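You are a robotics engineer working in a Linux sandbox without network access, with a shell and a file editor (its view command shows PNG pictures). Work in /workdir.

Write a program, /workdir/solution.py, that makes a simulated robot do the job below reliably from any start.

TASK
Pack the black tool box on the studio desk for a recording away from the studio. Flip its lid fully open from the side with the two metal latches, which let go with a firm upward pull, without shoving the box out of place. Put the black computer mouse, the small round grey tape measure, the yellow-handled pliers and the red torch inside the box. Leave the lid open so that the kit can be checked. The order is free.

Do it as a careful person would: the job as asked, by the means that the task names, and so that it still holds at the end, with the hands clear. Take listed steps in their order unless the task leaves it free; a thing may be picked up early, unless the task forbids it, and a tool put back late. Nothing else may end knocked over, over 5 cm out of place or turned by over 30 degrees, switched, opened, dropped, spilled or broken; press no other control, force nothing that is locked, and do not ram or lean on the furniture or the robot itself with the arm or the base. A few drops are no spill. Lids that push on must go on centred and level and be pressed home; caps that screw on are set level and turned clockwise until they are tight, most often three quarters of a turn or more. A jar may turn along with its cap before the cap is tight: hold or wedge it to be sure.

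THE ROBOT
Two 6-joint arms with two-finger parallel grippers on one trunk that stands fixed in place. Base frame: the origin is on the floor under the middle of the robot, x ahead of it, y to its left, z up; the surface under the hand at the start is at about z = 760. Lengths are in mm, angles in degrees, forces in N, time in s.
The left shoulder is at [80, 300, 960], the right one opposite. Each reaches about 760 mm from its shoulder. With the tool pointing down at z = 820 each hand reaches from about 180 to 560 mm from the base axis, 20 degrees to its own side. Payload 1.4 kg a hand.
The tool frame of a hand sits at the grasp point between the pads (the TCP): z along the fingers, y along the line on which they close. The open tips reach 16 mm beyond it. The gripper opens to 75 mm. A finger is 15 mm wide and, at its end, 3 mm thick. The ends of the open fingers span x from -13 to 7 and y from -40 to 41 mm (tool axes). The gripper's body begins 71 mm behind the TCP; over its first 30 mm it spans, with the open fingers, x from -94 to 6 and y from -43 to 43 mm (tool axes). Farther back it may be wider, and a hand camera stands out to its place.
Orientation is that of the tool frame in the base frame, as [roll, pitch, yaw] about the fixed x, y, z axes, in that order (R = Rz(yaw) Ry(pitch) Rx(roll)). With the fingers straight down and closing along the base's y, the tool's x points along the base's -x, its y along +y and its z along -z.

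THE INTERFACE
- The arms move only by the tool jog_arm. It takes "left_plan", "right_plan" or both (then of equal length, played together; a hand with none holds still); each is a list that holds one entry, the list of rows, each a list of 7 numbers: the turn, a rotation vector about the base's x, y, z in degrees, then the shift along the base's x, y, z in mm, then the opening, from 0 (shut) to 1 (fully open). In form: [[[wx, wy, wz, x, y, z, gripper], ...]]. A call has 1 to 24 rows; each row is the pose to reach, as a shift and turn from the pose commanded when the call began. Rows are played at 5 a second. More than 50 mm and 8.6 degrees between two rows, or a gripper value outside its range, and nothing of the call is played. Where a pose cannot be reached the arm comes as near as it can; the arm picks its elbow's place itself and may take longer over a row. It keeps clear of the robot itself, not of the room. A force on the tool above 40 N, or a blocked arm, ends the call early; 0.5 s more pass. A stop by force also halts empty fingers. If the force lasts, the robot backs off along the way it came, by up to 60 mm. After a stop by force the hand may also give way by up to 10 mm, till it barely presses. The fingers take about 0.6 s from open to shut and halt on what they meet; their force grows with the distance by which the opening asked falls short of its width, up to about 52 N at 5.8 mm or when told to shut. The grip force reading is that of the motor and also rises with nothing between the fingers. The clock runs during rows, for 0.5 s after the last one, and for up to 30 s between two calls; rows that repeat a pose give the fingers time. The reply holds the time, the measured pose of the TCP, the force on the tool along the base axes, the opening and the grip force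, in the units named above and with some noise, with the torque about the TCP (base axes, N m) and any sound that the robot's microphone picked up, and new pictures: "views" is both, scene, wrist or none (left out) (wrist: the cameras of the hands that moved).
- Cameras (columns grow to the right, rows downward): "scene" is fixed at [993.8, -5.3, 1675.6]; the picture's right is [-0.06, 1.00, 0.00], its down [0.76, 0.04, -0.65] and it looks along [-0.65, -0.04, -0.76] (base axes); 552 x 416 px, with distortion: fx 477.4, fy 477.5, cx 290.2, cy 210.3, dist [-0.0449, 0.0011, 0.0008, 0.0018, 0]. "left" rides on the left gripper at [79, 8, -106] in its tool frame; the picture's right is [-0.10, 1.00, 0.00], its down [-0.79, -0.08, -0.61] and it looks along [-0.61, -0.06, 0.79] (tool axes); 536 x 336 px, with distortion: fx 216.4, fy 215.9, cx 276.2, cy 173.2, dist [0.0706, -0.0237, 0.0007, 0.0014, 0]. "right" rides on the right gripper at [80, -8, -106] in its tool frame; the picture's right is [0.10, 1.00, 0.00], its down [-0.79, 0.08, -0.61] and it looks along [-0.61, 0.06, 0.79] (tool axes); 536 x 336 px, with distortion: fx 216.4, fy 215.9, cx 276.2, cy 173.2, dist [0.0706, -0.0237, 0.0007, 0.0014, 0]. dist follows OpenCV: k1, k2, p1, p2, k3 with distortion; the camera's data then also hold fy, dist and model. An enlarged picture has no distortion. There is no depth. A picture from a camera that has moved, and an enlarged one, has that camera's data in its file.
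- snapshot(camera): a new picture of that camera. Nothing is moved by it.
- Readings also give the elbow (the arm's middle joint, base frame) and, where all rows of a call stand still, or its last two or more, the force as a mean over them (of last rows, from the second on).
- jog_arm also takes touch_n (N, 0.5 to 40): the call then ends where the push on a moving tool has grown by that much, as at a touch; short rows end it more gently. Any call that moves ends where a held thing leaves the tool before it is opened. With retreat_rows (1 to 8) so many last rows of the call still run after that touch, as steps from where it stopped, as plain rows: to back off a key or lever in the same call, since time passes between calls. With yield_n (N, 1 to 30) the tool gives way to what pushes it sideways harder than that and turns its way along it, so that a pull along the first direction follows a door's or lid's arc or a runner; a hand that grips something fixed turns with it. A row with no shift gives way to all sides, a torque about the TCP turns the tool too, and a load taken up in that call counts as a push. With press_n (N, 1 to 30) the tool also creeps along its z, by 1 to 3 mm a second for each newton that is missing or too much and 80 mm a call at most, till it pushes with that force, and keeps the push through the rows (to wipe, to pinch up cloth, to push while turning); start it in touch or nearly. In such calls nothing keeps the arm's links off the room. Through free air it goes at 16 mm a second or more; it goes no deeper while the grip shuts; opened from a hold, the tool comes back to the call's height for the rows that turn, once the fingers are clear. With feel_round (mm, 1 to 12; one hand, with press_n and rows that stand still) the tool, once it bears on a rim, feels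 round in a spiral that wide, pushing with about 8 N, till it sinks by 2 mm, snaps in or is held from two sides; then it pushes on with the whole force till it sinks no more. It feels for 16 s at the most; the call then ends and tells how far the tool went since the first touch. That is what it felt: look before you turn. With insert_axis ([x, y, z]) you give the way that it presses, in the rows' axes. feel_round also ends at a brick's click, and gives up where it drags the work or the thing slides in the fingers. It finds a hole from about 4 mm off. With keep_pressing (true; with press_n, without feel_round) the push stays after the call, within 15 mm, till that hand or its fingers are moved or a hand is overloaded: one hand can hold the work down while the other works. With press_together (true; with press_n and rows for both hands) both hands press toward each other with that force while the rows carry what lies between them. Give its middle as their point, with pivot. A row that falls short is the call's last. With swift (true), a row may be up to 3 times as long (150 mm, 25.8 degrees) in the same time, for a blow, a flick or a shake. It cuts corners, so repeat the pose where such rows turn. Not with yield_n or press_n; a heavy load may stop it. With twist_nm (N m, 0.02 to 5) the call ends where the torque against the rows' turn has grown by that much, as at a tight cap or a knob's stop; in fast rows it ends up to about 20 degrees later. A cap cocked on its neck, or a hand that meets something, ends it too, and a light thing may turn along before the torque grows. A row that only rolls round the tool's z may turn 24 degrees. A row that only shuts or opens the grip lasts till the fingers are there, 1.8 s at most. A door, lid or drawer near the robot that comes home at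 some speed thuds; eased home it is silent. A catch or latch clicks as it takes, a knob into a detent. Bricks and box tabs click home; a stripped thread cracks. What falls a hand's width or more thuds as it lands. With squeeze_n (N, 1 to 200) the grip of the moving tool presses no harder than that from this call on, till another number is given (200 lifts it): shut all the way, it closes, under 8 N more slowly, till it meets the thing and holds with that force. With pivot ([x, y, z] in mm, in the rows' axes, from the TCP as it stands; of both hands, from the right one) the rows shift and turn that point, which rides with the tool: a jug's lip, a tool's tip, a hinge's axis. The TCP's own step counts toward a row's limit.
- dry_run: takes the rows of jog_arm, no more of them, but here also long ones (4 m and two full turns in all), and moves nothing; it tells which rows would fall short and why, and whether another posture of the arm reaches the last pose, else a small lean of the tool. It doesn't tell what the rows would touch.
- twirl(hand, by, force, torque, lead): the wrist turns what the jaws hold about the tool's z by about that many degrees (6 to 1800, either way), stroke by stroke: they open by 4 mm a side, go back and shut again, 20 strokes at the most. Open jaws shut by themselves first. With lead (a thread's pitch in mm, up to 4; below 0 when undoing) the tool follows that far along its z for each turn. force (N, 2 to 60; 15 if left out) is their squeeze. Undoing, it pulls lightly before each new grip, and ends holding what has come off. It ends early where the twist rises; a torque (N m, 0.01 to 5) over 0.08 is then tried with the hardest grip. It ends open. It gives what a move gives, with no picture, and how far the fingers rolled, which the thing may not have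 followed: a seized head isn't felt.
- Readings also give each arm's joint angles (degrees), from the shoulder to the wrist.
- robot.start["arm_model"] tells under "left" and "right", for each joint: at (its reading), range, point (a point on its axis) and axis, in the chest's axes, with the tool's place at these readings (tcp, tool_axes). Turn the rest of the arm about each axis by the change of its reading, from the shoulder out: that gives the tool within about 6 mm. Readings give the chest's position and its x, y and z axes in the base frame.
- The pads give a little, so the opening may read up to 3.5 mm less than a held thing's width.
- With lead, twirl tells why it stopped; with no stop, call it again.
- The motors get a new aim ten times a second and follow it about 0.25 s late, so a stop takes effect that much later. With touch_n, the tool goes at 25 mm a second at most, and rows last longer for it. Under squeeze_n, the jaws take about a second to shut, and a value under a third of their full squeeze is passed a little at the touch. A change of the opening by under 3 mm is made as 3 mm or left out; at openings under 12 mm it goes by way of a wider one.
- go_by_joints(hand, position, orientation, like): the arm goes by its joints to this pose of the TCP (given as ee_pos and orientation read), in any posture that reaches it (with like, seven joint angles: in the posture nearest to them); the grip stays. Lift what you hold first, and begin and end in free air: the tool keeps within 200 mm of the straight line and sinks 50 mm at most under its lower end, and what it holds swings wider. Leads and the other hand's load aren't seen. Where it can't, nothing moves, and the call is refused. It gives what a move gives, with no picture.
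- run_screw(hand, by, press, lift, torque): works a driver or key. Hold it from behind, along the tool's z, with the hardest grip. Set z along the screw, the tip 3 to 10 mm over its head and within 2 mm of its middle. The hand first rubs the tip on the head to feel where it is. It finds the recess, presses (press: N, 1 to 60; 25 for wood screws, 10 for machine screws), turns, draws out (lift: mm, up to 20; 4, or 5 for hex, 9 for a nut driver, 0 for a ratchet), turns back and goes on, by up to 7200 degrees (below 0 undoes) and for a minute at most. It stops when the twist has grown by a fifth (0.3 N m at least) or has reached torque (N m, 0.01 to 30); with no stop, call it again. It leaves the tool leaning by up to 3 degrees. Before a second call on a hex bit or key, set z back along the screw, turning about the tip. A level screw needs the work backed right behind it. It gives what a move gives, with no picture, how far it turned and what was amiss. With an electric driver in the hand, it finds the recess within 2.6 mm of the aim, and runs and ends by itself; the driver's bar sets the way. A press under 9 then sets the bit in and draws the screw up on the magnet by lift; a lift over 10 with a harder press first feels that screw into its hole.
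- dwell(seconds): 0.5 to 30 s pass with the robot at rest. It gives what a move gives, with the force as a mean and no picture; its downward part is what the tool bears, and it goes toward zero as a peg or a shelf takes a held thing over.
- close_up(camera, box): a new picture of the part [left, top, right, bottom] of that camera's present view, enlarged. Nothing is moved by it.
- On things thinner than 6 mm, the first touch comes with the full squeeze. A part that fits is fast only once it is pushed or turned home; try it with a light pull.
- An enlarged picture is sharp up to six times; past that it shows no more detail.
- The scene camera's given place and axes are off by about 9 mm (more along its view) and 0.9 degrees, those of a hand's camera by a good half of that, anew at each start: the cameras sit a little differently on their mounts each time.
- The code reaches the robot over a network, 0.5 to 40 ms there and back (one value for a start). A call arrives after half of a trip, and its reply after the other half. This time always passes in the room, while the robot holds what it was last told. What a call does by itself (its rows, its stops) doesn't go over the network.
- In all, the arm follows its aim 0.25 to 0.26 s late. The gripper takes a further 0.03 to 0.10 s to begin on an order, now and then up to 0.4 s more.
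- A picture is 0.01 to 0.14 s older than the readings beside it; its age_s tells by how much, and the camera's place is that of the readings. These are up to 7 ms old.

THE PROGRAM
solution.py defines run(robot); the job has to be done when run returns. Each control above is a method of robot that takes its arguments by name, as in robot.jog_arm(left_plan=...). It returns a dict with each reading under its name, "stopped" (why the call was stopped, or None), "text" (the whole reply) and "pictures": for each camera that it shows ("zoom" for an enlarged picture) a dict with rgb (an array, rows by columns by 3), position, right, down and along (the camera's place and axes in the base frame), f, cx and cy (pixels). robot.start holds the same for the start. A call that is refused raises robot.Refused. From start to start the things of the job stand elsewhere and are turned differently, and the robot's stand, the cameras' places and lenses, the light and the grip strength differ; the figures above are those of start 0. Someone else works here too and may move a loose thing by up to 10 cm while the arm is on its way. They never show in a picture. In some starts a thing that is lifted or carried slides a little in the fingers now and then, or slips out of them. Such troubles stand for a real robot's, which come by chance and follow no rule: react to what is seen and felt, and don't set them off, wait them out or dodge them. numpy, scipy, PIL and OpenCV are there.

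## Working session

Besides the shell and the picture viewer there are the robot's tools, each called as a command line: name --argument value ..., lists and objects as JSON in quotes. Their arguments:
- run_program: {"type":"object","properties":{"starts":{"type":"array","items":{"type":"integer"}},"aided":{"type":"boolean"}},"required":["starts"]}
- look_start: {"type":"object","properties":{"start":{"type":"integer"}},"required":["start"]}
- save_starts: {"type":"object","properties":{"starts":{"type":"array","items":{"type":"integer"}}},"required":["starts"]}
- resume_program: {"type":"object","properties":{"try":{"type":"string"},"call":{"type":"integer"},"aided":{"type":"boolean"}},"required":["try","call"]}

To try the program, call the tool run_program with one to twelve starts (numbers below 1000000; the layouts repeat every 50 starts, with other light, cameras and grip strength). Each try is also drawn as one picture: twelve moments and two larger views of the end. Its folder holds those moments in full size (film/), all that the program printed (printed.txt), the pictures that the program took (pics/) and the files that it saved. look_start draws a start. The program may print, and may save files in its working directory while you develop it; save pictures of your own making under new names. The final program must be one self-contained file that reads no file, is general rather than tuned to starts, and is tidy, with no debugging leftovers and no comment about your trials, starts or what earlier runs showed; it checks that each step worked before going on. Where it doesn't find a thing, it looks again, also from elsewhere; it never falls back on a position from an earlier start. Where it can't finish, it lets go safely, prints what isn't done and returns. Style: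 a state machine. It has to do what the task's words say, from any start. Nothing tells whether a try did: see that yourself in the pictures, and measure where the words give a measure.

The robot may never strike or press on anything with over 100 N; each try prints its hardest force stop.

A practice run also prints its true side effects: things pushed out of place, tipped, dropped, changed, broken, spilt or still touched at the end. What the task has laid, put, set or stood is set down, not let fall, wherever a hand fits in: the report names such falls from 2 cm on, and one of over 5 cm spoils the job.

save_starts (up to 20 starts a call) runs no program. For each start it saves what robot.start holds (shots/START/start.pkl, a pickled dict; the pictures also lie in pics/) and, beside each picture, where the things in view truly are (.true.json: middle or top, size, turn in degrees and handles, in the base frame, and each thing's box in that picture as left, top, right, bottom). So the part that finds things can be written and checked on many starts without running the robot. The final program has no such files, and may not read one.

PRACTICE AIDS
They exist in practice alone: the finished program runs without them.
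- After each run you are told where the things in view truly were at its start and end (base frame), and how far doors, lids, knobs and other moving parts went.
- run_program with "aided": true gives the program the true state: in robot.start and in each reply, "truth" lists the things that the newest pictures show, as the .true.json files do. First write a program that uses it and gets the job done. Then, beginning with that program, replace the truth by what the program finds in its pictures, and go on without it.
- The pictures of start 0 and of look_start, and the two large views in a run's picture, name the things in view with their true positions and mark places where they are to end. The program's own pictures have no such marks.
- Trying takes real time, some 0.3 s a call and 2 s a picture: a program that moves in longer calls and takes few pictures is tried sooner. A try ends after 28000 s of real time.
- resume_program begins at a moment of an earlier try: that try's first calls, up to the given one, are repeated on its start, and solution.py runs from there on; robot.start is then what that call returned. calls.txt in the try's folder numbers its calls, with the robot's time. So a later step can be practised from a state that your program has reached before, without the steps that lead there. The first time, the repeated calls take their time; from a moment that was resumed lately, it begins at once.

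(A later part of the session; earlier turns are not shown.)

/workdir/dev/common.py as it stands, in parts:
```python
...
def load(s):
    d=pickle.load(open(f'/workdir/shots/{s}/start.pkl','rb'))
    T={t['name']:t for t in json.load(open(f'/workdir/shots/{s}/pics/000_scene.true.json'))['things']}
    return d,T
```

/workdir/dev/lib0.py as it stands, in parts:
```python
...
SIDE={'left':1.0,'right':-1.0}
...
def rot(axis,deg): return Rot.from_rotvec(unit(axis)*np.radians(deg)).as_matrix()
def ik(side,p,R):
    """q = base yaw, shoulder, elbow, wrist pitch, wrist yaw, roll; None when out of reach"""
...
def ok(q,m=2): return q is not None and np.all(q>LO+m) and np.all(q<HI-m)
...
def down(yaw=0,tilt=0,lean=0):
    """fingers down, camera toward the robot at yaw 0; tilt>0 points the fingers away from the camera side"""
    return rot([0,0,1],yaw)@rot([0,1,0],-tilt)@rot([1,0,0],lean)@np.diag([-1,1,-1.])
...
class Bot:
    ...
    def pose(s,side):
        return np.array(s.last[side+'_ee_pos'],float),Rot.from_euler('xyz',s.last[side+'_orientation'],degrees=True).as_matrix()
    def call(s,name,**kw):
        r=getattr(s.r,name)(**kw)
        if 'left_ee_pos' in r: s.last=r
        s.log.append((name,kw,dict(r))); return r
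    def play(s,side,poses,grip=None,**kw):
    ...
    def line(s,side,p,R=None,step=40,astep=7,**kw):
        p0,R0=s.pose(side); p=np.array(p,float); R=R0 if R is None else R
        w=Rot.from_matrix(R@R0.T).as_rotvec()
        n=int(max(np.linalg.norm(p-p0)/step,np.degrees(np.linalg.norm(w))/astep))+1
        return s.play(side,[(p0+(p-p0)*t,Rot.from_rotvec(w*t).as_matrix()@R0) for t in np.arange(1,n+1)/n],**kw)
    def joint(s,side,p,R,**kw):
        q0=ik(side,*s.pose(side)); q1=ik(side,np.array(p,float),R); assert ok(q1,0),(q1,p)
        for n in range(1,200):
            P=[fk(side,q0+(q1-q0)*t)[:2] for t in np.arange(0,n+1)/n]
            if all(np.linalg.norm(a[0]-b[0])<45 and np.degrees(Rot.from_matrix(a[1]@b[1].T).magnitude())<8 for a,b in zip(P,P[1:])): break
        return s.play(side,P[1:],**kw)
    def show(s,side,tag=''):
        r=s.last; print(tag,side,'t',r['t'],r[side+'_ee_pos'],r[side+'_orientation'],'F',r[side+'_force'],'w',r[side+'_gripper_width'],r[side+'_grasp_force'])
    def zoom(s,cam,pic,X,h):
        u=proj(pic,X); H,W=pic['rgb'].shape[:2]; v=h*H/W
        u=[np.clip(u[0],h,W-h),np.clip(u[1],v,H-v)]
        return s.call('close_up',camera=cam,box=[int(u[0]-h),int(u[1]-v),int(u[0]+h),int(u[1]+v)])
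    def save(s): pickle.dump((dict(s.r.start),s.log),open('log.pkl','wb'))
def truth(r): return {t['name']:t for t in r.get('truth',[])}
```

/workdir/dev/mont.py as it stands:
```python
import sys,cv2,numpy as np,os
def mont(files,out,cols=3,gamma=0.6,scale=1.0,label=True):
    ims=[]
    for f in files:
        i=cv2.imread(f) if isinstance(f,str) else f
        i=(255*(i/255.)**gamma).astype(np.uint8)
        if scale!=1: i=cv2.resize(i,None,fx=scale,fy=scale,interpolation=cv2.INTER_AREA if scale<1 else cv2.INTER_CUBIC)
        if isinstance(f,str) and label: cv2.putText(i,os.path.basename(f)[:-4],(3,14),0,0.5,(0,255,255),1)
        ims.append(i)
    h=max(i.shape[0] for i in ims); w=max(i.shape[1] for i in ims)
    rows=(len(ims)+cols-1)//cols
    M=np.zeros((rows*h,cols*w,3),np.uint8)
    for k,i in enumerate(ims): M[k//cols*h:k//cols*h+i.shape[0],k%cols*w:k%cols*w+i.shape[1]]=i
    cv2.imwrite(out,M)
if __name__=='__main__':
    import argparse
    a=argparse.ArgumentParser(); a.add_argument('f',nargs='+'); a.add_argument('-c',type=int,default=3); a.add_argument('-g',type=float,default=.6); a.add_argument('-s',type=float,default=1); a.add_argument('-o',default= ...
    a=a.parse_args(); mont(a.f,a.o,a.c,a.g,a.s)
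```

run_program --starts '[40]' --aided true

```text
start 40: the program crashed; ended at 10 s after 7 calls; force stops 0; side effects: none; picture: runs/006_start40/film.png
truly, at the start (base frame, mm): tool box lid middle [509.0, 60.0, 927.0], turned to -0.0 degrees (shut 0.0, open 105.0); computer mouse middle [570.0, -240.0, 779.0], turned -1.0 degrees; tool box middle [510.0, 60.0, 821.0], turned -90.0 degrees; tape measure middle [335.0, 205.0, 793.0], turned -14.0 degrees; pliers middle [389.0, -395.0, 768.0], turned 54.0 degrees; torch middle [323.0, -24.0, 782.0], turned 70.0 degrees; tumbler middle [540.0, -460.0, 806.0], turned -90.0 degrees; notepad middle [430.0, 480.0, 764.0], turned -90.0 degrees; mug middle [570.0, -580.0, 807.0], turned -30.0 degrees; controller record key middle [720.0, -234.0, 794.0], slid to -0.0 (shut 0.0, open 3.0); controller arm key middle [720.0, -200.0, 794.0], slid to -0.0 (shut 0.0, open 3.0); water bottle middle [640.0, 440.0, 866.0], turned -90.0 degrees; transport controller middle [760.0, -320.0, 775.0], turned -90.0 degrees
truly, at the end (base frame, mm): tool box lid middle [509.0, 60.0, 927.0], turned to -0.0 degrees (shut 0.0, open 105.0); computer mouse middle [570.0, -240.0, 779.0], turned -1.0 degrees; tool box middle [510.0, 60.0, 821.0], turned -90.0 degrees; tape measure middle [335.0, 205.0, 793.0], turned -14.0 degrees; pliers middle [389.0, -395.0, 768.0], turned 54.0 degrees; torch middle [323.0, -24.0, 782.0], turned 70.0 degrees; notepad middle [430.0, 480.0, 764.0], turned -90.0 degrees; tumbler middle [540.0, -460.0, 806.0], turned -90.0 degrees; controller record key middle [720.0, -234.0, 794.0], slid to -0.0 (shut 0.0, open 3.0); controller play key middle [720.0, -268.0, 794.0],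 slid to -0.0 (shut 0.0, open 3.0); controller arm key middle [720.0, -200.0, 794.0], slid to -0.0 (shut 0.0, open 3.0); controller stop key middle [720.0, -302.0, 794.0], slid to -0.0 (shut 0.0, open 3.0); water bottle middle [640.0, 440.0, 866.0], turned -90.0 degrees; controller undo key middle [720.0, -336.0, 794.0], slid to -0.0 (shut 0.0, open 3.0); controller bounce key middle [720.0, -370.0, 794.0], slid to -0.0 (shut 0.0, open 3.0); mug middle [570.0, -580.0, 807.0], turned -30.0 degrees
truly, parts that move: tool box lid turns from 0 (shut) to 105 (open) degrees: -0 at the start, -0 to -0 on the way, -0 at the end; controller record key slides from 0 (shut) to 3 (open) mm: -0 at the start, -0 to -0 on the way, -0 at the end; controller arm key slides from 0 (shut) to 3 (open) mm: -0 at the start, -0 to -0 on the way, -0 at the end; controller play key slides from 0 (shut) to 3 (open) mm: -0 at the start, -0 to -0 on the way, -0 at the end; controller stop key slides from 0 (shut) to 3 (open) mm: -0 at the start, -0 to -0 on the way, -0 at the end; controller undo key slides from 0 (shut) to 3 (open) mm: -0 at the start, -0 to -0 on the way, -0 at the end; controller bounce key slides from 0 (shut) to 3 (open) mm: -0 at the start, -0 to -0 on the way, -0 at the end
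 right t 1.1 [397.4, -301.7, 998.6] [-179.6, 0.5, -179.9] F [-4.6, -0.1, -2.7] w 74.9 0.0
t: 1.1
left_ee_pos: [306.0, 300.4, 885.3]
left_orientation: [-179.6, 0.2, 180.0]
left_force: [-0.6, 0.6, -0.1]
left_torque: [0.0, -0.01, 0.03]
left_gripper_width: 74.9
left_grasp_force: 0.0
left_joint angles: [-0.3, 7.8, 0.0, 118.3, 53.7, 89.6, -0.3]
left_elbow: [116.0, 300.0, 1222.1]
right_ee_pos: [397.4, -301.7, 998.6]
right_orientation: [-179.6, 0.5, -179.9]
right_force: [-4.6, -0.1, -2.7]
right_torque: [0.0, -0.06, 0.0]
right_gripper_width: 74.9
right_grasp_force: 0.0
right_joint angles: [-0.1, 24.7, 0.0, 70.0, 84.8, 90.4, -0.2]
right_elbow: [190.0, -300.0, 1199.8]
right joints allow a turn about the tool's z of: [120.0, -120.0]
chest position: [0.1, -0.1, 960.0]
chest axes: [[1.0, 0.0, 0.0], [0.0, 1.0, 0.0], [0.0, 0.0, 1.0]]
 right t 2.2 [399.7, -250.0, 953.3] [-179.9, 0.5, -179.9] F [-4.1, -0.3, -0.6] w 74.9 0.0
 right t 5.3 [401.7, -250.5, 945.8] [179.4, -0.8, -90.6] F [3.4, 1.7, -0.5] w 74.9 0.1
 right t 10.5 [398.0, -247.6, 949.6] [-179.1, 0.5, 91.1] F [-1.1, 0.5, -1.6] w 74.9 0.0
Traceback (most recent call last):
  File "solution.py", line 84, in run
    b.joint('right',[400,-250,1030],down(20,0),views='wrist'); b.show('right')
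    ~~~~~~~^^^^^^^^^^^^^^^^^^^^^^^^^^^^^^^^^^^^^^^^^^^^^^^^^^
  File "solution.py", line 64, in joint
    q0=ik(side,*s.pose(side)); q1=ik(side,np.array(p,float),R); assert ok(q1,0),(q1,p)
                                                                       ~~^^^^^^
AssertionError: (array([  9.7,  28.8,  56.7,  94.5,   0. , -10.3]), [400, -250, 1030])
```

```bash
cd /workdir; cat dev/lib0.py > solution.py; cat >> solution.py <<'E'
def view(side,p,yaw_add=0,tilt=20,roll=0,lean=0):
    a=np.degrees(np.arctan2(p[1]-300*SIDE[side],p[0]-60))
    return p,down(a,tilt,lean)@rot([0,0,1],roll)
def run(robot):
    b=Bot(robot); T=truth(robot.start); sc=robot.start['pictures']['scene']
    try:
        b.line('right',[398,-300,1000])
        for a in [([400,-250,1050],0,20),([400,-200,1120],0,30),([450,-120,1100],0,25),([480,-30,1080],0,30),([500,30,1030],0,30,40),([300,-100,1000],0,0,0),([350,-300,900],0,-10,0),([350,-300,950],0,0,90),([350,-300,950],0,0,-90)]:
            b.joint('right',*view('right',*a),views='wrist'); b.show('right')
        b.call('close_up',camera='right',box=[0,0,536,336])
    finally: b.save()
E
python3 dev/mont.py runs/006_start40/pics/00*_zoom.png -c 3
```

```text
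(no output)
```

View /workdir/view/v.png

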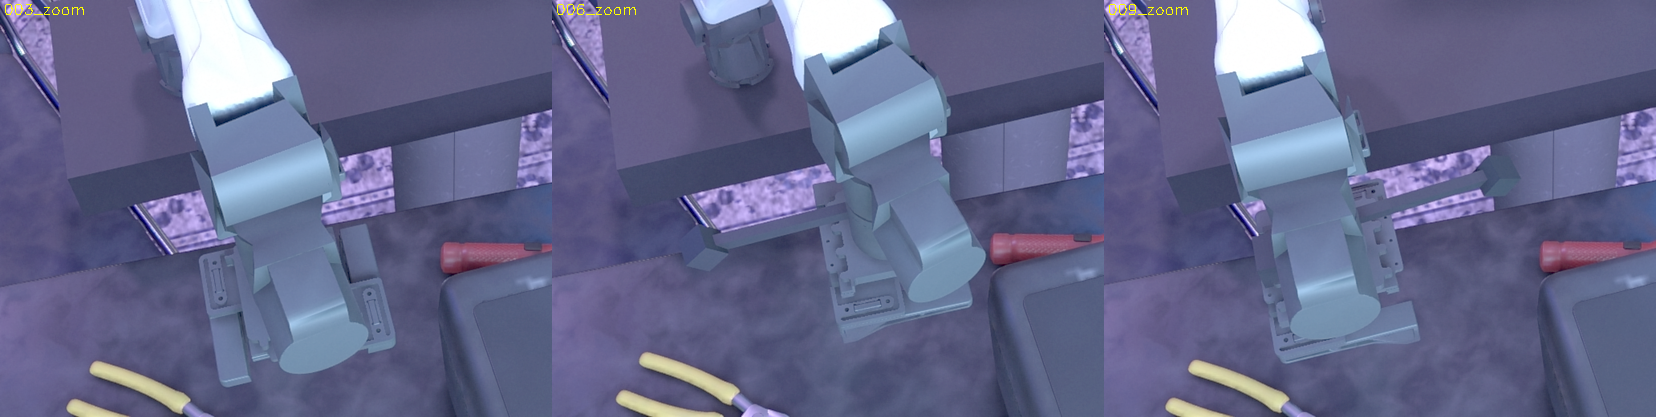

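run_program --starts '[40]' --aided true

```text
start 40: the program crashed; ended at 3 s after 3 calls; force stops 0; side effects: none; picture: runs/007_start40/film.png
truly, at the start (base frame, mm): tool box lid middle [509.0, 60.0, 927.0], turned to -0.0 degrees (shut 0.0, open 105.0); computer mouse middle [570.0, -240.0, 779.0], turned -1.0 degrees; tool box middle [510.0, 60.0, 821.0], turned -90.0 degrees; tape measure middle [335.0, 205.0, 793.0], turned -14.0 degrees; pliers middle [389.0, -395.0, 768.0], turned 54.0 degrees; torch middle [323.0, -24.0, 782.0], turned 70.0 degrees; tumbler middle [540.0, -460.0, 806.0], turned -90.0 degrees; notepad middle [430.0, 480.0, 764.0], turned -90.0 degrees; mug middle [570.0, -580.0, 807.0], turned -30.0 degrees; controller record key middle [720.0, -234.0, 794.0], slid to -0.0 (shut 0.0, open 3.0); controller arm key middle [720.0, -200.0, 794.0], slid to -0.0 (shut 0.0, open 3.0); water bottle middle [640.0, 440.0, 866.0], turned -90.0 degrees; transport controller middle [760.0, -320.0, 775.0], turned -90.0 degrees
truly, at the end (base frame, mm): tool box lid middle [509.0, 60.0, 927.0], turned to -0.0 degrees (shut 0.0, open 105.0); computer mouse middle [570.0, -240.0, 779.0], turned -1.0 degrees; tool box middle [510.0, 60.0, 821.0], turned -90.0 degrees; tape measure middle [335.0, 205.0, 793.0], turned -14.0 degrees; pliers middle [389.0, -395.0, 768.0], turned 54.0 degrees; torch middle [323.0, -24.0, 782.0], turned 70.0 degrees; notepad middle [430.0, 480.0, 764.0], turned -90.0 degrees; water bottle middle [640.0, 440.0, 866.0], turned -90.0 degrees; lid middle [640.0, 440.0, 970.0], turned -90.0 degrees; tumbler middle [540.0, -460.0, 806.0], turned -90.0 degrees
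truly, parts that move: tool box lid turns from 0 (shut) to 105 (open) degrees: -0 at the start, -0 to -0 on the way, -0 at the end; controller record key slides from 0 (shut) to 3 (open) mm: -0 at the start, -0 to -0 on the way, -0 at the end; controller arm key slides from 0 (shut) to 3 (open) mm: -0 at the start, -0 to -0 on the way, -0 at the end; controller play key slides from 0 (shut) to 3 (open) mm: -0 at the start, -0 to -0 on the way, -0 at the end; controller stop key slides from 0 (shut) to 3 (open) mm: -0 at the start, -0 to -0 on the way, -0 at the end; controller bounce key slides from 0 (shut) to 3 (open) mm: -0 at the start, -0 to -0 on the way, -0 at the end
 right t 2.3 [400.8, -249.7, 1049.2] [-180.0, 19.2, -171.9] F [0.9, -0.7, -0.2] w 74.9 0.0
 right t 3.2 [400.8, -201.0, 1118.7] [180.0, 29.9, -164.0] F [2.3, -0.3, 0.4] w 74.9 0.0
Traceback (most recent call last):
  File "solution.py", line 85, in run
    b.joint('right',*view('right',*a),views='wrist'); b.show('right')
    ~~~~~~~^^^^^^^^^^^^^^^^^^^^^^^^^^^^^^^^^^^^^^^^^
  File "solution.py", line 64, in joint
    q0=ik(side,*s.pose(side)); q1=ik(side,np.array(p,float),R); assert ok(q1,0),(q1,p)
                                                                       ~~^^^^^^
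AssertionError: (array([24.8, 36. , 27.5, 91.4, -0. ,  0. ]), [450, -120, 1100])
```

```bash
cd /workdir/dev; python3 -c "
from lib0 import *
for side,yaw,y in [('left',-90,100),('right',90,20)]:
  for tilt in (0,15,30,45,60):
    for ang in (0,20,40,60,80,105):
        piv=np.array([616,60,884.]); Q=rot([0,1,0],ang)
        p=piv+Q@(np.array([509,y,945.])-piv); R=Q@down(yaw,tilt)
        q=ik(side,p,R); print(side,tilt,ang,p,q,ok(q)) if ang<61 else 0
"
```

```text
left 0 0 [509. 100. 945.] None False
left 0 20 [536.3 100.  977.9] None False
left 0 40 [573.2 100.  999.5] None False
left 0 60 [ 615.3  100.  1007.2] None False
left 15 0 [509. 100. 945.] None False
left 15 20 [536.3 100.  977.9] None False
left 15 40 [573.2 100.  999.5] None False
left 15 60 [ 615.3  100.  1007.2] None False
left 30 0 [509. 100. 945.] [-19.   46.9  46.9  75.5 -28.2  68.3] True
left 30 20 [536.3 100.  977.9] None False
left 30 40 [573.2 100.  999.5] None False
left 30 60 [ 615.3  100.  1007.2] None False
left 45 0 [509. 100. 945.] [-14.2  41.   61.2  63.9 -43.3  70.3] True
left 45 20 [536.3 100.  977.9] None False
left 45 40 [573.2 100.  999.5] None False
left 45 60 [ 615.3  100.  1007.2] None False
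left 60 0 [509. 100. 945.] [ -9.9  38.5  72.   53.  -58.6  70.8] True
left 60 20 [536.3 100.  977.9] None False
left 60 40 [573.2 100.  999.5] None False
left 60 60 [ 615.3  100.  1007.2] None False
right 0 0 [509.  20. 945.] None False
right 0 20 [536.3  20.  977.9] None False
right 0 40 [573.2  20.  999.5] None False
right 0 60 [ 615.3   20.  1007.2] None False
right 15 0 [509.  20. 945.] None False
right 15 20 [536.3  20.  977.9] None False
right 15 40 [573.2  20.  999.5] None False
right 15 60 [ 615.3   20.  1007.2] None False
right 30 0 [509.  20. 945.] None False
right 30 20 [536.3  20.  977.9] None False
right 30 40 [573.2  20.  999.5] None False
right 30 60 [ 615.3   20.  1007.2] None False
right 45 0 [509.  20. 945.] [ 27.5  51.   44.8  59.4  38.9 -53.7] True
right 45 20 [536.3  20.  977.9] None False
right 45 40 [573.2  20.  999.5] None False
right 45 60 [ 615.3   20.  1007.2] None False
right 60 0 [509.  20. 945.] [ 23.8  42.3  67.9  34.8  52.4 -48.6] True
right 60 20 [536.3  20.  977.9] None False
right 60 40 [573.2  20.  999.5] None False
right 60 60 [ 615.3   20.  1007.2] None False
```

```bash
cd /workdir; cat dev/lib0.py > solution.py; cat >> solution.py <<'E'
def view(side,p,tilt=20,roll=0,lean=0):
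    a=np.degrees(np.arctan2(p[1]-300*SIDE[side],p[0]-60))
    return p,down(a,tilt,lean)@rot([0,0,1],roll)
def run(robot):
    b=Bot(robot); T=truth(robot.start); sc=robot.start['pictures']['scene']
    try:
        b.line('right',[398,-300,1000])
        for a,g in [(([600,-300,1100],90,0),1),(([600,-300,1100],90,90),1),(([600,-300,1100],90,90),0),(([600,-300,1100],90,0),0),(([600,-300,1100],90,-90),0.5)]:
            b.joint('right',*view('right',*a),grip=g); b.call('dwell',seconds=0.5); b.show('right')
            b.zoom('scene',sc,b.pose('right')[0]+[-90,0,0],130)
        b.grip['right']=1
        for a in [([400,-250,1050],20),([400,-200,1120],30),([450,-120,1100],35),([480,-30,1080],45),([500,30,1030],45,40),([300,-100,1000],5,0),([350,-300,900],-10,0),([350,-300,950],0,90),([350,-300,950],0,-90)]:
            p,R=view('right',*a)
            if not ok(ik('right',np.array(p),R)): print('skip',a); continue
            b.joint('right',p,R,views='wrist'); b.show('right')
        b.call('close_up',camera='right',box=[0,0,536,336])
    finally: b.save()
E
```

```text
(no output)
```

run_program --starts '[40]' --aided true

```text
start 40: the program ran to its end; ended at 40 s after 26 calls; force stops 0; side effects: none; picture: runs/008_start40/film.png
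truly, at the start (base frame, mm): tool box lid middle [509.0, 60.0, 927.0], turned to -0.0 degrees (shut 0.0, open 105.0); computer mouse middle [570.0, -240.0, 779.0], turned -1.0 degrees; tool box middle [510.0, 60.0, 821.0], turned -90.0 degrees; tape measure middle [335.0, 205.0, 793.0], turned -14.0 degrees; pliers middle [389.0, -395.0, 768.0], turned 54.0 degrees; torch middle [323.0, -24.0, 782.0], turned 70.0 degrees; tumbler middle [540.0, -460.0, 806.0], turned -90.0 degrees; notepad middle [430.0, 480.0, 764.0], turned -90.0 degrees; mug middle [570.0, -580.0, 807.0], turned -30.0 degrees; controller record key middle [720.0, -234.0, 794.0], slid to -0.0 (shut 0.0, open 3.0); controller arm key middle [720.0, -200.0, 794.0], slid to -0.0 (shut 0.0, open 3.0); water bottle middle [640.0, 440.0, 866.0], turned -90.0 degrees; transport controller middle [760.0, -320.0, 775.0], turned -90.0 degrees
truly, at the end (base frame, mm): tool box lid middle [509.0, 60.0, 927.0], turned to -0.0 degrees (shut 0.0, open 105.0); computer mouse middle [570.0, -240.0, 779.0], turned -1.0 degrees; tool box middle [510.0, 60.0, 821.0], turned -90.0 degrees; tape measure middle [335.0, 205.0, 793.0], turned -14.0 degrees; pliers middle [389.0, -395.0, 768.0], turned 54.0 degrees; torch middle [323.0, -24.0, 782.0], turned 70.0 degrees; notepad middle [430.0, 480.0, 764.0], turned -90.0 degrees; tumbler middle [540.0, -460.0, 806.0], turned -90.0 degrees; water bottle middle [640.0, 440.0, 866.0], turned -90.0 degrees; mug middle [570.0, -580.0, 807.0], turned -30.0 degrees; controller arm key middle [720.0, -200.0, 794.0], slid to -0.0 (shut 0.0, open 3.0); transport controller middle [760.0, -320.0, 775.0], turned -90.0 degrees
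truly, parts that move: tool box lid turns from 0 (shut) to 105 (open) degrees: -0 at the start, -0 to -0 on the way, -0 at the end; controller record key slides from 0 (shut) to 3 (open) mm: -0 at the start, -0 to -0 on the way, -0 at the end; controller arm key slides from 0 (shut) to 3 (open) mm: -0 at the start, -0 to -0 on the way, -0 at the end; controller play key slides from 0 (shut) to 3 (open) mm: -0 at the start, -0 to -0 on the way, -0 at the end; controller stop key slides from 0 (shut) to 3 (open) mm: -0 at the start, -0 to -0 on the way, -0 at the end; controller bounce key slides from 0 (shut) to 3 (open) mm: -0 at the start, -0 to -0 on the way, -0 at the end; interface speaker pair key slides from 0 (shut) to 3 (open) mm: -0 at the start, -0 to -0 on the way, -0 at the end; interface mute key slides from 0 (shut) to 3 (open) mm: -0 at the start, -0 to -0 on the way, -0 at the end
 right t 5.2 [603.1, -299.8, 1095.7] [-166.7, 89.1, -166.9] F [4.1, 0.6, 1.0] w 74.9 0.1
 right t 9.2 [597.6, -299.3, 1112.2] [89.3, 0.1, 89.3] F [0.6, 0.5, 2.3] w 74.9 0.1
 right t 10.9 [600.2, -298.7, 1099.6] [90.1, 0.0, 89.7] F [-1.5, 0.5, 2.2] w 0.0 41.9
 right t 14.9 [600.6, -301.4, 1083.7] [158.0, 88.7, 157.7] F [0.6, -0.9, -2.3] w 0.0 41.7
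 right t 19.0 [598.2, -300.4, 1116.0] [-89.4, 0.2, -89.1] F [0.3, -0.1, 1.2] w 38.0 0.0
 right t 22.7 [404.4, -249.5, 1044.0] [179.9, 19.8, -171.0] F [-5.1, -0.9, -4.9] w 74.9 0.0
 right t 23.9 [401.4, -198.1, 1115.8] [179.8, 29.6, -163.9] F [3.3, 2.3, 1.7] w 74.9 0.1
 right t 25.0 [444.0, -120.4, 1107.6] [179.9, 35.8, -155.5] F [-6.3, -4.7, -7.0] w 74.9 0.1
 right t 26.4 [479.9, -31.5, 1084.0] [179.9, 45.2, -147.3] F [5.5, 2.9, 4.1] w 74.9 0.1
 right t 28.0 [500.5, 27.1, 1026.6] [148.0, 32.9, 167.8] F [3.0, 0.5, 1.8] w 74.9 0.1
 right t 30.1 [302.8, -95.7, 996.8] [179.1, 4.8, -141.1] F [1.0, -0.1, 0.3] w 74.9 0.0
 right t 31.9 [349.7, -299.4, 901.3] [-179.8, -9.3, -179.1] F [-1.8, 0.2, 0.1] w 74.9 0.1
 right t 34.9 [348.7, -300.4, 947.5] [-179.6, -0.5, 90.2] F [6.9, -1.6, 2.5] w 74.9 0.1
 right t 40.1 [347.3, -301.2, 950.1] [179.4, 0.0, -91.2] F [-2.0, 0.5, -0.6] w 74.9 0.0
```

```bash
cd /workdir; ls runs/008_start40/ runs/008_start40/pics | grep -v json | tr '\n' ' '; python3 dev/mont.py $(ls runs/008_start40/pics/*_zoom.png | head -5) -c 3 -o view/a.png;  python3 dev/mont.py $(ls runs/008_start40/pics/*_right.png | tail -9) -c 3 -o view/b.png
```

```text
runs/008_start40/: calls.txt film film.png log.pkl pics printed.txt solution.py  runs/008_start40/pics: 000_left.png 000_right.png 000_scene.png 005_zoom.png 008_zoom.png 012_zoom.png 015_zoom.png 019_zoom.png 020_right.png 021_right.png 023_right.png 024_right.png 025_right.png 026_right.png 028_right.png 029_right.png 030_right.png 032_zoom.png 
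```

View /workdir/view/a.png

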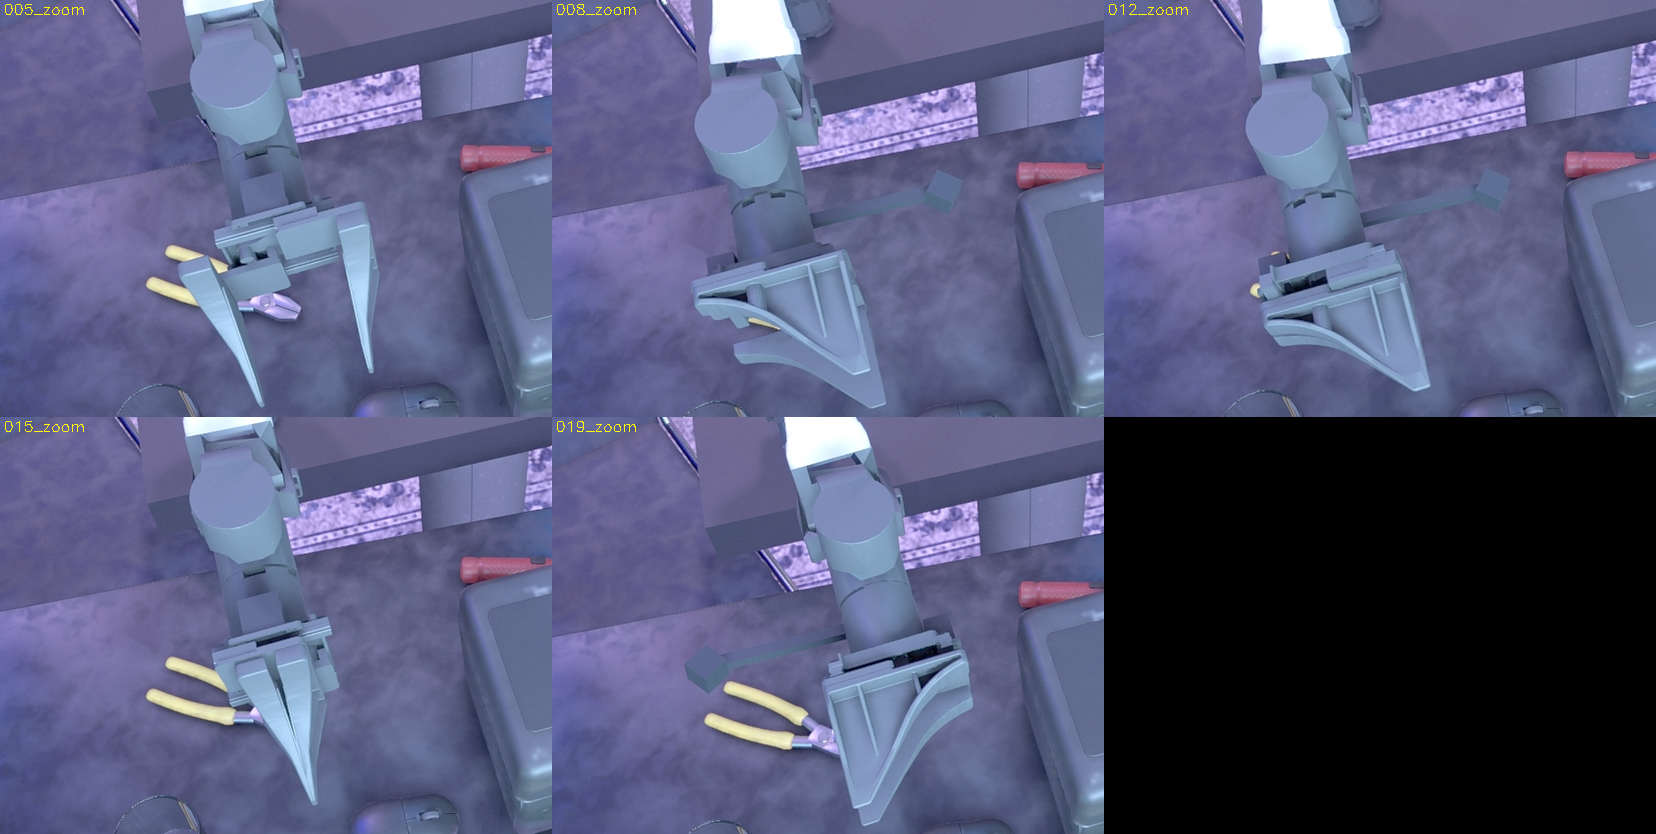

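View /workdir/view/b.png

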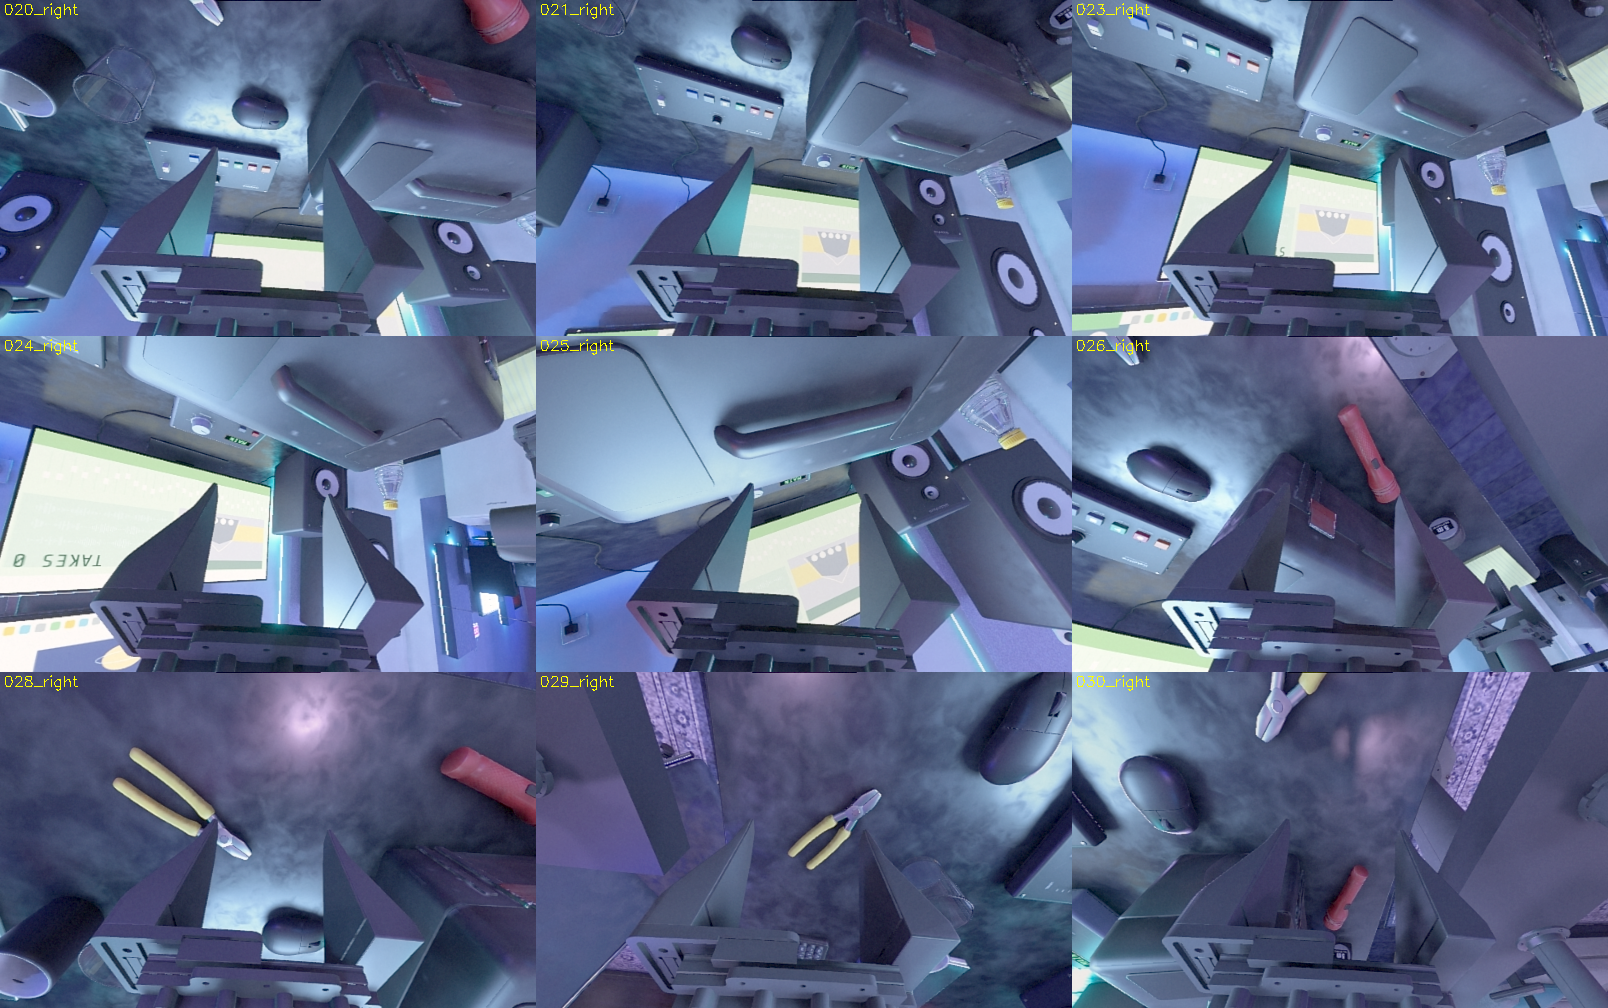

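```bash
cd /workdir; cat dev/lib0.py > solution.py; cat >> solution.py <<'E'
def run(robot):
    b=Bot(robot); T=truth(robot.start); sc=robot.start['pictures']['scene']; S='right'
    def tr():
        r=b.call('snapshot',camera='scene'); t=truth(r); print('   lid',t['tool box lid']['now'],'box',t['tool box']['centre'],t['tool box']['yaw'],t['tool box']['tilt'])
    try:
        b.line(S,[398,-300,1000])
        R=down(20,70)@rot([0,0,1],-90); z=R[:,2]; print(R)
        tip=np.array([406,55,868.])
        print(ik(S,tip-z*16,R))
        b.joint(S,tip-z*16+[-50,-20,120],R,grip=0,squeeze_n=10); b.show(S)
        b.line(S,tip-z*16+[-25,0,0],R); b.line(S,tip-z*16+[-25,0,0],R,views='wrist');b.show(S)
        b.zoom('scene',sc,tip,70)
        b.line(S,tip-z*16+[15,0,0],R,step=5,touch_n=3,views='wrist'); b.show(S,'touch'); print(b.pose(S)[0]+z*16); tr()
        print(b.last['text'])
        for i in range(8):
            p,_=b.pose(S)
            b.play(S,[(p+[0,0,3],b.pose(S)[1]),(p+[0,0,6],b.pose(S)[1])],views='wrist'); b.show(S); print(b.pose(S)[0]+z*16,[l for l in b.last['text'].split('\n') if 'sound' in l or 'hear' in l]); tr()
    finally: b.save()
E
```

```text
(no output)
```

run_program --starts '[47]' --aided true

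```text
start 47: the program ran to its end; ended at 17 s after 23 calls; force stops 0; side effects: tool box was pushed out of place; picture: runs/009_start47/film.png
truly, at the start (base frame, mm): tool box lid middle [509.0, 60.0, 927.0], turned to -0.0 degrees (shut 0.0, open 105.0); computer mouse middle [484.0, -203.0, 779.0], turned -112.0 degrees; tool box middle [510.0, 60.0, 821.0], turned -90.0 degrees; tape measure middle [305.0, 169.0, 793.0], turned -85.0 degrees; pliers middle [349.0, -349.0, 768.0], turned 18.0 degrees; torch middle [343.0, -29.0, 782.0], turned -74.0 degrees; tumbler middle [540.0, -460.0, 806.0], turned -90.0 degrees; notepad middle [430.0, 480.0, 764.0], turned -90.0 degrees; mug middle [570.0, -580.0, 807.0], turned -30.0 degrees; controller stop key middle [720.0, -302.0, 794.0], slid to -0.0 (shut 0.0, open 3.0); controller undo key middle [720.0, -336.0, 794.0], slid to -0.0 (shut 0.0, open 3.0); controller play key middle [720.0, -268.0, 794.0], slid to -0.0 (shut 0.0, open 3.0); controller bounce key middle [720.0, -370.0, 794.0], slid to -0.0 (shut 0.0, open 3.0); controller record key middle [720.0, -234.0, 794.0], slid to -0.0 (shut 0.0, open 3.0); controller arm key middle [720.0, -200.0, 794.0], slid to -0.0 (shut 0.0, open 3.0); water bottle middle [640.0, 440.0, 866.0], turned -90.0 degrees
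truly, at the end (base frame, mm): tool box lid middle [502.0, 115.0, 927.0], turned to -0.0 degrees (shut 0.0, open 105.0); computer mouse middle [484.0, -203.0, 779.0], turned -112.0 degrees; tool box middle [503.0, 115.0, 822.0], turned -97.0 degrees; tape measure middle [305.0, 169.0, 793.0], turned -85.0 degrees; pliers middle [349.0, -349.0, 768.0], turned 18.0 degrees; torch middle [343.0, -29.0, 782.0], turned -74.0 degrees; notepad middle [430.0, 480.0, 764.0], turned -90.0 degrees; water bottle middle [640.0, 440.0, 866.0], turned -90.0 degrees; lid middle [640.0, 440.0, 970.0], turned -90.0 degrees; controller arm key middle [720.0, -200.0, 794.0], slid to -0.0 (shut 0.0, open 3.0); interface speaker pair key middle [802.0, 87.0, 814.0], slid to -0.0 (shut 0.0, open 3.0); interface mute key middle [799.0, 122.0, 814.0], slid to -0.0 (shut 0.0, open 3.0)
truly, parts that move: tool box lid turns from 0 (shut) to 105 (open) degrees: -0 at the start, -0 to -0 on the way, -0 at the end; controller stop key slides from 0 (shut) to 3 (open) mm: -0 at the start, -0 to -0 on the way, -0 at the end; controller undo key slides from 0 (shut) to 3 (open) mm: -0 at the start, -0 to -0 on the way, -0 at the end; controller play key slides from 0 (shut) to 3 (open) mm: -0 at the start, -0 to -0 on the way, -0 at the end; controller bounce key slides from 0 (shut) to 3 (open) mm: -0 at the start, -0 to -0 on the way, -0 at the end; controller record key slides from 0 (shut) to 3 (open) mm: -0 at the start, -0 to -0 on the way, -0 at the end; controller arm key slides from 0 (shut) to 3 (open) mm: -0 at the start, -0 to -0 on the way, -0 at the end; interface speaker pair key slides from 0 (shut) to 3 (open) mm: -0 at the start, -0 to -0 on the way, -0 at the end
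5, -4.0, 3.0] w 0.0 21.9
STOP stopped in row 2 (right hand): the force on the tool changed by as much as was asked; the commanded pose now lies on the row's line, as far along as the tool got
touch right t 9.1 [369.7, 50.8, 874.3] [-109.8, 0.1, -70.1] F [0.3, 0.7, 1.4] w 0.0 22.8
[383.8  55.9 868.8]
   lid -0.0 box [503.0, 115.0, 822.0] -97.0 0
t: 9.1
left_ee_pos: [305.3, 302.5, 887.8]
left_orientation: [179.6, 0.0, 180.0]
left_force: [-0.4, 0.4, 0.1]
left_torque: [-0.02, -0.01, 0.02]
left_gripper_width: 75.1
left_grasp_force: 0.1
left_joint angles: [-0.3, 7.7, 0.0, 117.9, 54.4, 90.4, -0.2]
left_elbow: [115.0, 299.9, 1222.0]
right_ee_pos: [369.7, 50.8, 874.3]
right_orientation: [-109.8, 0.1, -70.1]
right_force: [0.3, 0.7, 1.4]
right_torque: [-0.04, -0.02, 0.04]
right_gripper_width: 0.0
right_grasp_force: 22.8
right_joint angles: [66.4, 34.3, 0.0, 127.0, -43.7, 133.0, -70.2]
right_elbow: [127.1, -145.0, 1178.1]
right joints allow a turn about the tool's z of: [190.0, -40.0]
chest position: [-0.1, -0.0, 960.2]
chest axes: [[1.0, 0.0, 0.0], [0.0, 1.0, 0.0], [0.0, 0.0, 1.0]]
stopped in row 2 (right hand): the force on the tool changed by as much as was asked; the commanded pose now lies on the row's line, as far along as the tool got
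 right t 10.1 [369.6, 50.2, 873.6] [-110.1, -0.3, -70.1] F [1.9, 4.2, -5.2] w 0.0 21.9
[383.7  55.3 868.1] []
   lid -0.0 box [503.0, 115.0, 822.0] -97.0 0
 right t 11.0 [369.0, 50.1, 879.1] [-110.3, -0.4, -70.0] F [1.6, 1.9, -2.9] w 0.0 22.1
[383.1  55.2 873.6] []
   lid -0.0 box [503.0, 115.0, 822.0] -97.0 0
 right t 12.0 [368.6, 49.4, 883.5] [-110.5, -0.7, -70.0] F [0.4, 1.6, -3.8] w 0.0 22.4
[382.7  54.5 878. ] []
   lid -0.0 box [503.0, 115.0, 822.0] -97.0 0
 right t 12.9 [368.8, 49.1, 889.4] [-110.6, -0.7, -70.0] F [1.1, -0.2, -2.7] w 0.0 22.4
[382.9  54.2 883.9] []
   lid -0.0 box [503.0, 115.0, 822.0] -97.0 0
 right t 13.9 [368.6, 48.3, 894.7] [-110.6, -0.8, -70.1] F [0.6, 0.9, -3.1] w 0.0 22.4
[382.7  53.4 889.2] []
   lid -0.0 box [503.0, 115.0, 822.0] -97.0 0
 right t 14.8 [368.4, 48.9, 900.3] [-110.7, -0.9, -70.0] F [0.5, -0.8, -4.0] w 0.0 22.1
[382.5  54.  894.8] []
   lid -0.0 box [503.0, 115.0, 822.0] -97.0 0
 right t 15.8 [369.2, 48.5, 906.7] [-110.6, -0.8, -70.1] F [0.1, 0.7, -2.4] w 0.0 21.9
[383.3  53.6 901.2] []
   lid -0.0 box [503.0, 115.0, 822.0] -97.0 0
 right t 16.7 [368.4, 48.3, 912.2] [-110.7, -0.9, -70.0] F [1.0, 0.1, -4.3] w 0.0 22.0
[382.5  53.4 906.7] []
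   lid -0.0 box [503.0, 115.0, 822.0] -97.0 0
```

View /workdir/runs/009_start47/film.png

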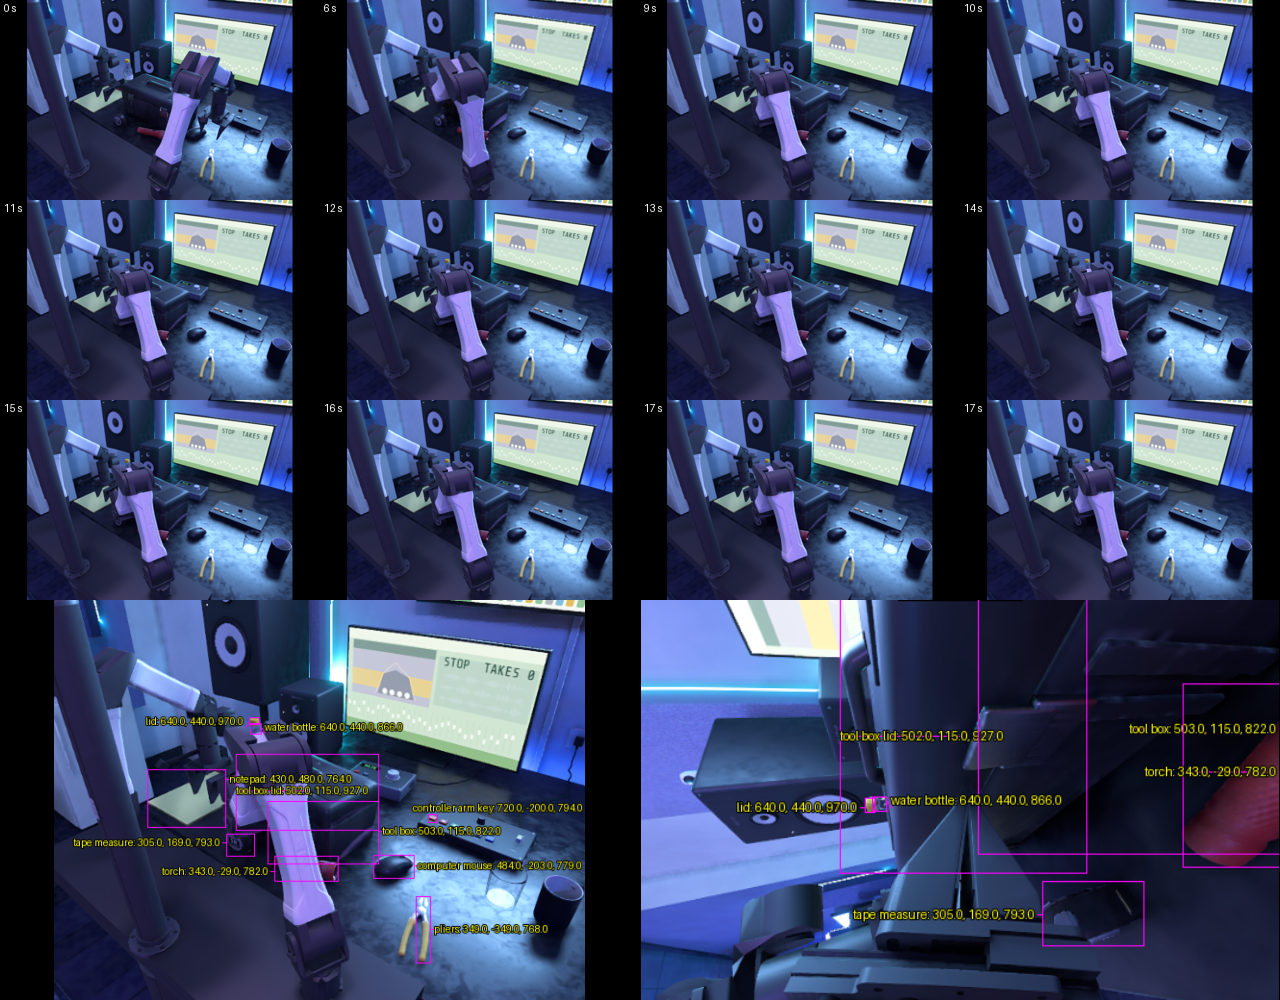

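```bash
cd /workdir; head -12 runs/009_start47/printed.txt; ls runs/009_start47/film
```

```text
[[ 0.3 -0.3  0.9]
 [-0.9 -0.1  0.3]
 [-0.  -0.9 -0.3]]
[ 63.3  35.6 124.9 -44.  -40.1 -72.1]
 right t 6.0 [342.3, 33.0, 992.6] [-110.6, -0.1, -69.7] F [-0.5, 0.9, -0.7] w 0.0 22.1
 right t 8.1 [367.5, 49.8, 874.0] [-109.9, 0.0, -70.1] F [-2.5, -4.0, 3.0] w 0.0 21.9
STOP stopped in row 2 (right hand): the force on the tool changed by as much as was asked; the commanded pose now lies on the row's line, as far along as the tool got
touch right t 9.1 [369.7, 50.8, 874.3] [-109.8, 0.1, -70.1] F [0.3, 0.7, 1.4] w 0.0 22.8
[383.8  55.9 868.8]
   lid -0.0 box [503.0, 115.0, 822.0] -97.0 0
t: 9.1
left_ee_pos: [305.3, 302.5, 887.8]
00_0s.png
01_6s.png
02_9s.png
03_10s.png
04_11s.png
05_12s.png
06_13s.png
07_14s.png
08_15s.png
09_16s.png
10_17s.png
11_17s.png
```

```bash
cd /workdir/dev; python3 -c "
from lib0 import *
st,log=pickle.load(open('../runs/009_start47/log.pkl','rb'))
p=np.array(st['right_ee_pos']);R=Rot.from_euler('xyz',st['right_orientation'],degrees=True).as_matrix()
for n,kw,r in log[:8]:
    if n=='jog_arm':
        rows=np.array(kw['right_plan'][0])
        for w in rows[::3]:
            Q=Rot.from_rotvec(w[:3],degrees=True).as_matrix()@R; P=p+w[3:6]
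            print('   tip',P+Q[:,2]*16,'cam',P+Q@[80,-8,-106])
        p=np.array(r['right_ee_pos']);R=Rot.from_euler('xyz',r['right_orientation'],degrees=True).as_matrix()
    t=truth(r); print(n,r.get('t'),r.get('right_force'),t.get('tool box',{}).get('centre'),r['stopped'])
"
```

```text
   tip [ 397.3 -301.6  906.9] cam [ 317.3 -309.  1028.9]
jog_arm 1.1 [-2.4, -0.2, -2.2] [510.0, 60.0, 821.0] None
   tip [ 409.9 -289.8  972.7] cam [ 325.1 -302.4 1091.1]
   tip [ 441.4 -247.1  952.4] cam [ 345.8 -277.5 1058.6]
   tip [ 462.8 -192.9  942.6] cam [ 363.  -242.7 1037. ]
   tip [ 468.3 -131.7  942.6] cam [ 369.6 -200.  1025.9]
   tip [454.8 -70.  950.7] cam [ 360.7 -154.9 1023.4]
   tip [422.4 -15.5 964.7] cam [ 334.7 -114.2 1027.2]
   tip [374.5  25.3 982. ] cam [ 294.1  -84.8 1034.5]
jog_arm 6.0 [-0.5, 0.9, -0.7] [503.0, 115.0, 822.0] None
   tip [362.5  42.4 957.2] cam [ 285.5  -71.2 1007.5]
   tip [381.  55. 868.] cam [303.2 -58.5 917.2]
jog_arm 7.4 [-1.9, -3.0, 0.1] [503.0, 115.0, 822.0] None
   tip [381.  55. 868.] cam [303.2 -58.4 917.2]
jog_arm 8.1 [-2.5, -4.0, 3.0] [503.0, 115.0, 822.0] None
close_up None None [503.0, 115.0, 822.0] None
   tip [386.6  54.9 868.5] cam [308.5 -58.4 917.6]
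   tip [401.3  55.  868.3] cam [323.4 -58.4 917.4]
   tip [416.1  55.  868.1] cam [338.2 -58.4 917.3]
jog_arm 9.1 [0.3, 0.7, 1.4] [503.0, 115.0, 822.0] stopped in row 2 (right hand): the force on the tool changed by as much as was asked; the commanded pose now lies on the row's line, as far along as the tool got
snapshot None None [503.0, 115.0, 822.0] None
   tip [383.9  55.9 871.9] cam [305.7 -57.5 920.6]
jog_arm 10.1 [1.9, 4.2, -5.2] [503.0, 115.0, 822.0] None
```

```bash
cd /workdir; cat dev/lib0.py > solution.py; cat >> solution.py <<'E'
def run(robot):
    b=Bot(robot); T=truth(robot.start); sc=robot.start['pictures']['scene']; S='right'
    def tr(tag=''):
        r=b.last; t=truth(r); print(tag,'tip',b.pose(S)[0]+b.pose(S)[1][:,2]*16,'F',r[S+'_force'],'lid',t['tool box lid']['now'],'box',t['tool box']['centre'],t['tool box']['yaw'],t['tool box']['tilt'],[l for l in r['text'].split('\n') if 'sound' in l or 'hear' in l])
    try:
        b.line(S,[398,-300,1000])
        R=down(20,70)@rot([0,0,1],-90); z=R[:,2]
        tip=np.array([406,55,868.])
        b.joint(S,[450,-300,1100],down(0,70)@rot([0,0,1],-90),grip=0,squeeze_n=10)
        b.joint(S,tip-z*16+[-40,-20,200],R); tr()
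        b.line(S,tip-z*16+[-25,0,0],R); b.line(S,tip-z*16+[-25,0,0],R,views='wrist');tr()
        p0=b.pose(S)[0]
        for i in range(9):
            b.play(S,[(b.pose(S)[0]+[4,0,0],b.pose(S)[1])],views='wrist' if i%4==0 else 'none'); tr('in')
        for i in range(10):
            p,_=b.pose(S)
            b.play(S,[(p+[0,0,3],b.pose(S)[1]),(p+[0,0,6],b.pose(S)[1])],views='wrist' if i%2==0 else 'none');  tr('up')
    finally: b.save()
E
```

```text
(no output)
```

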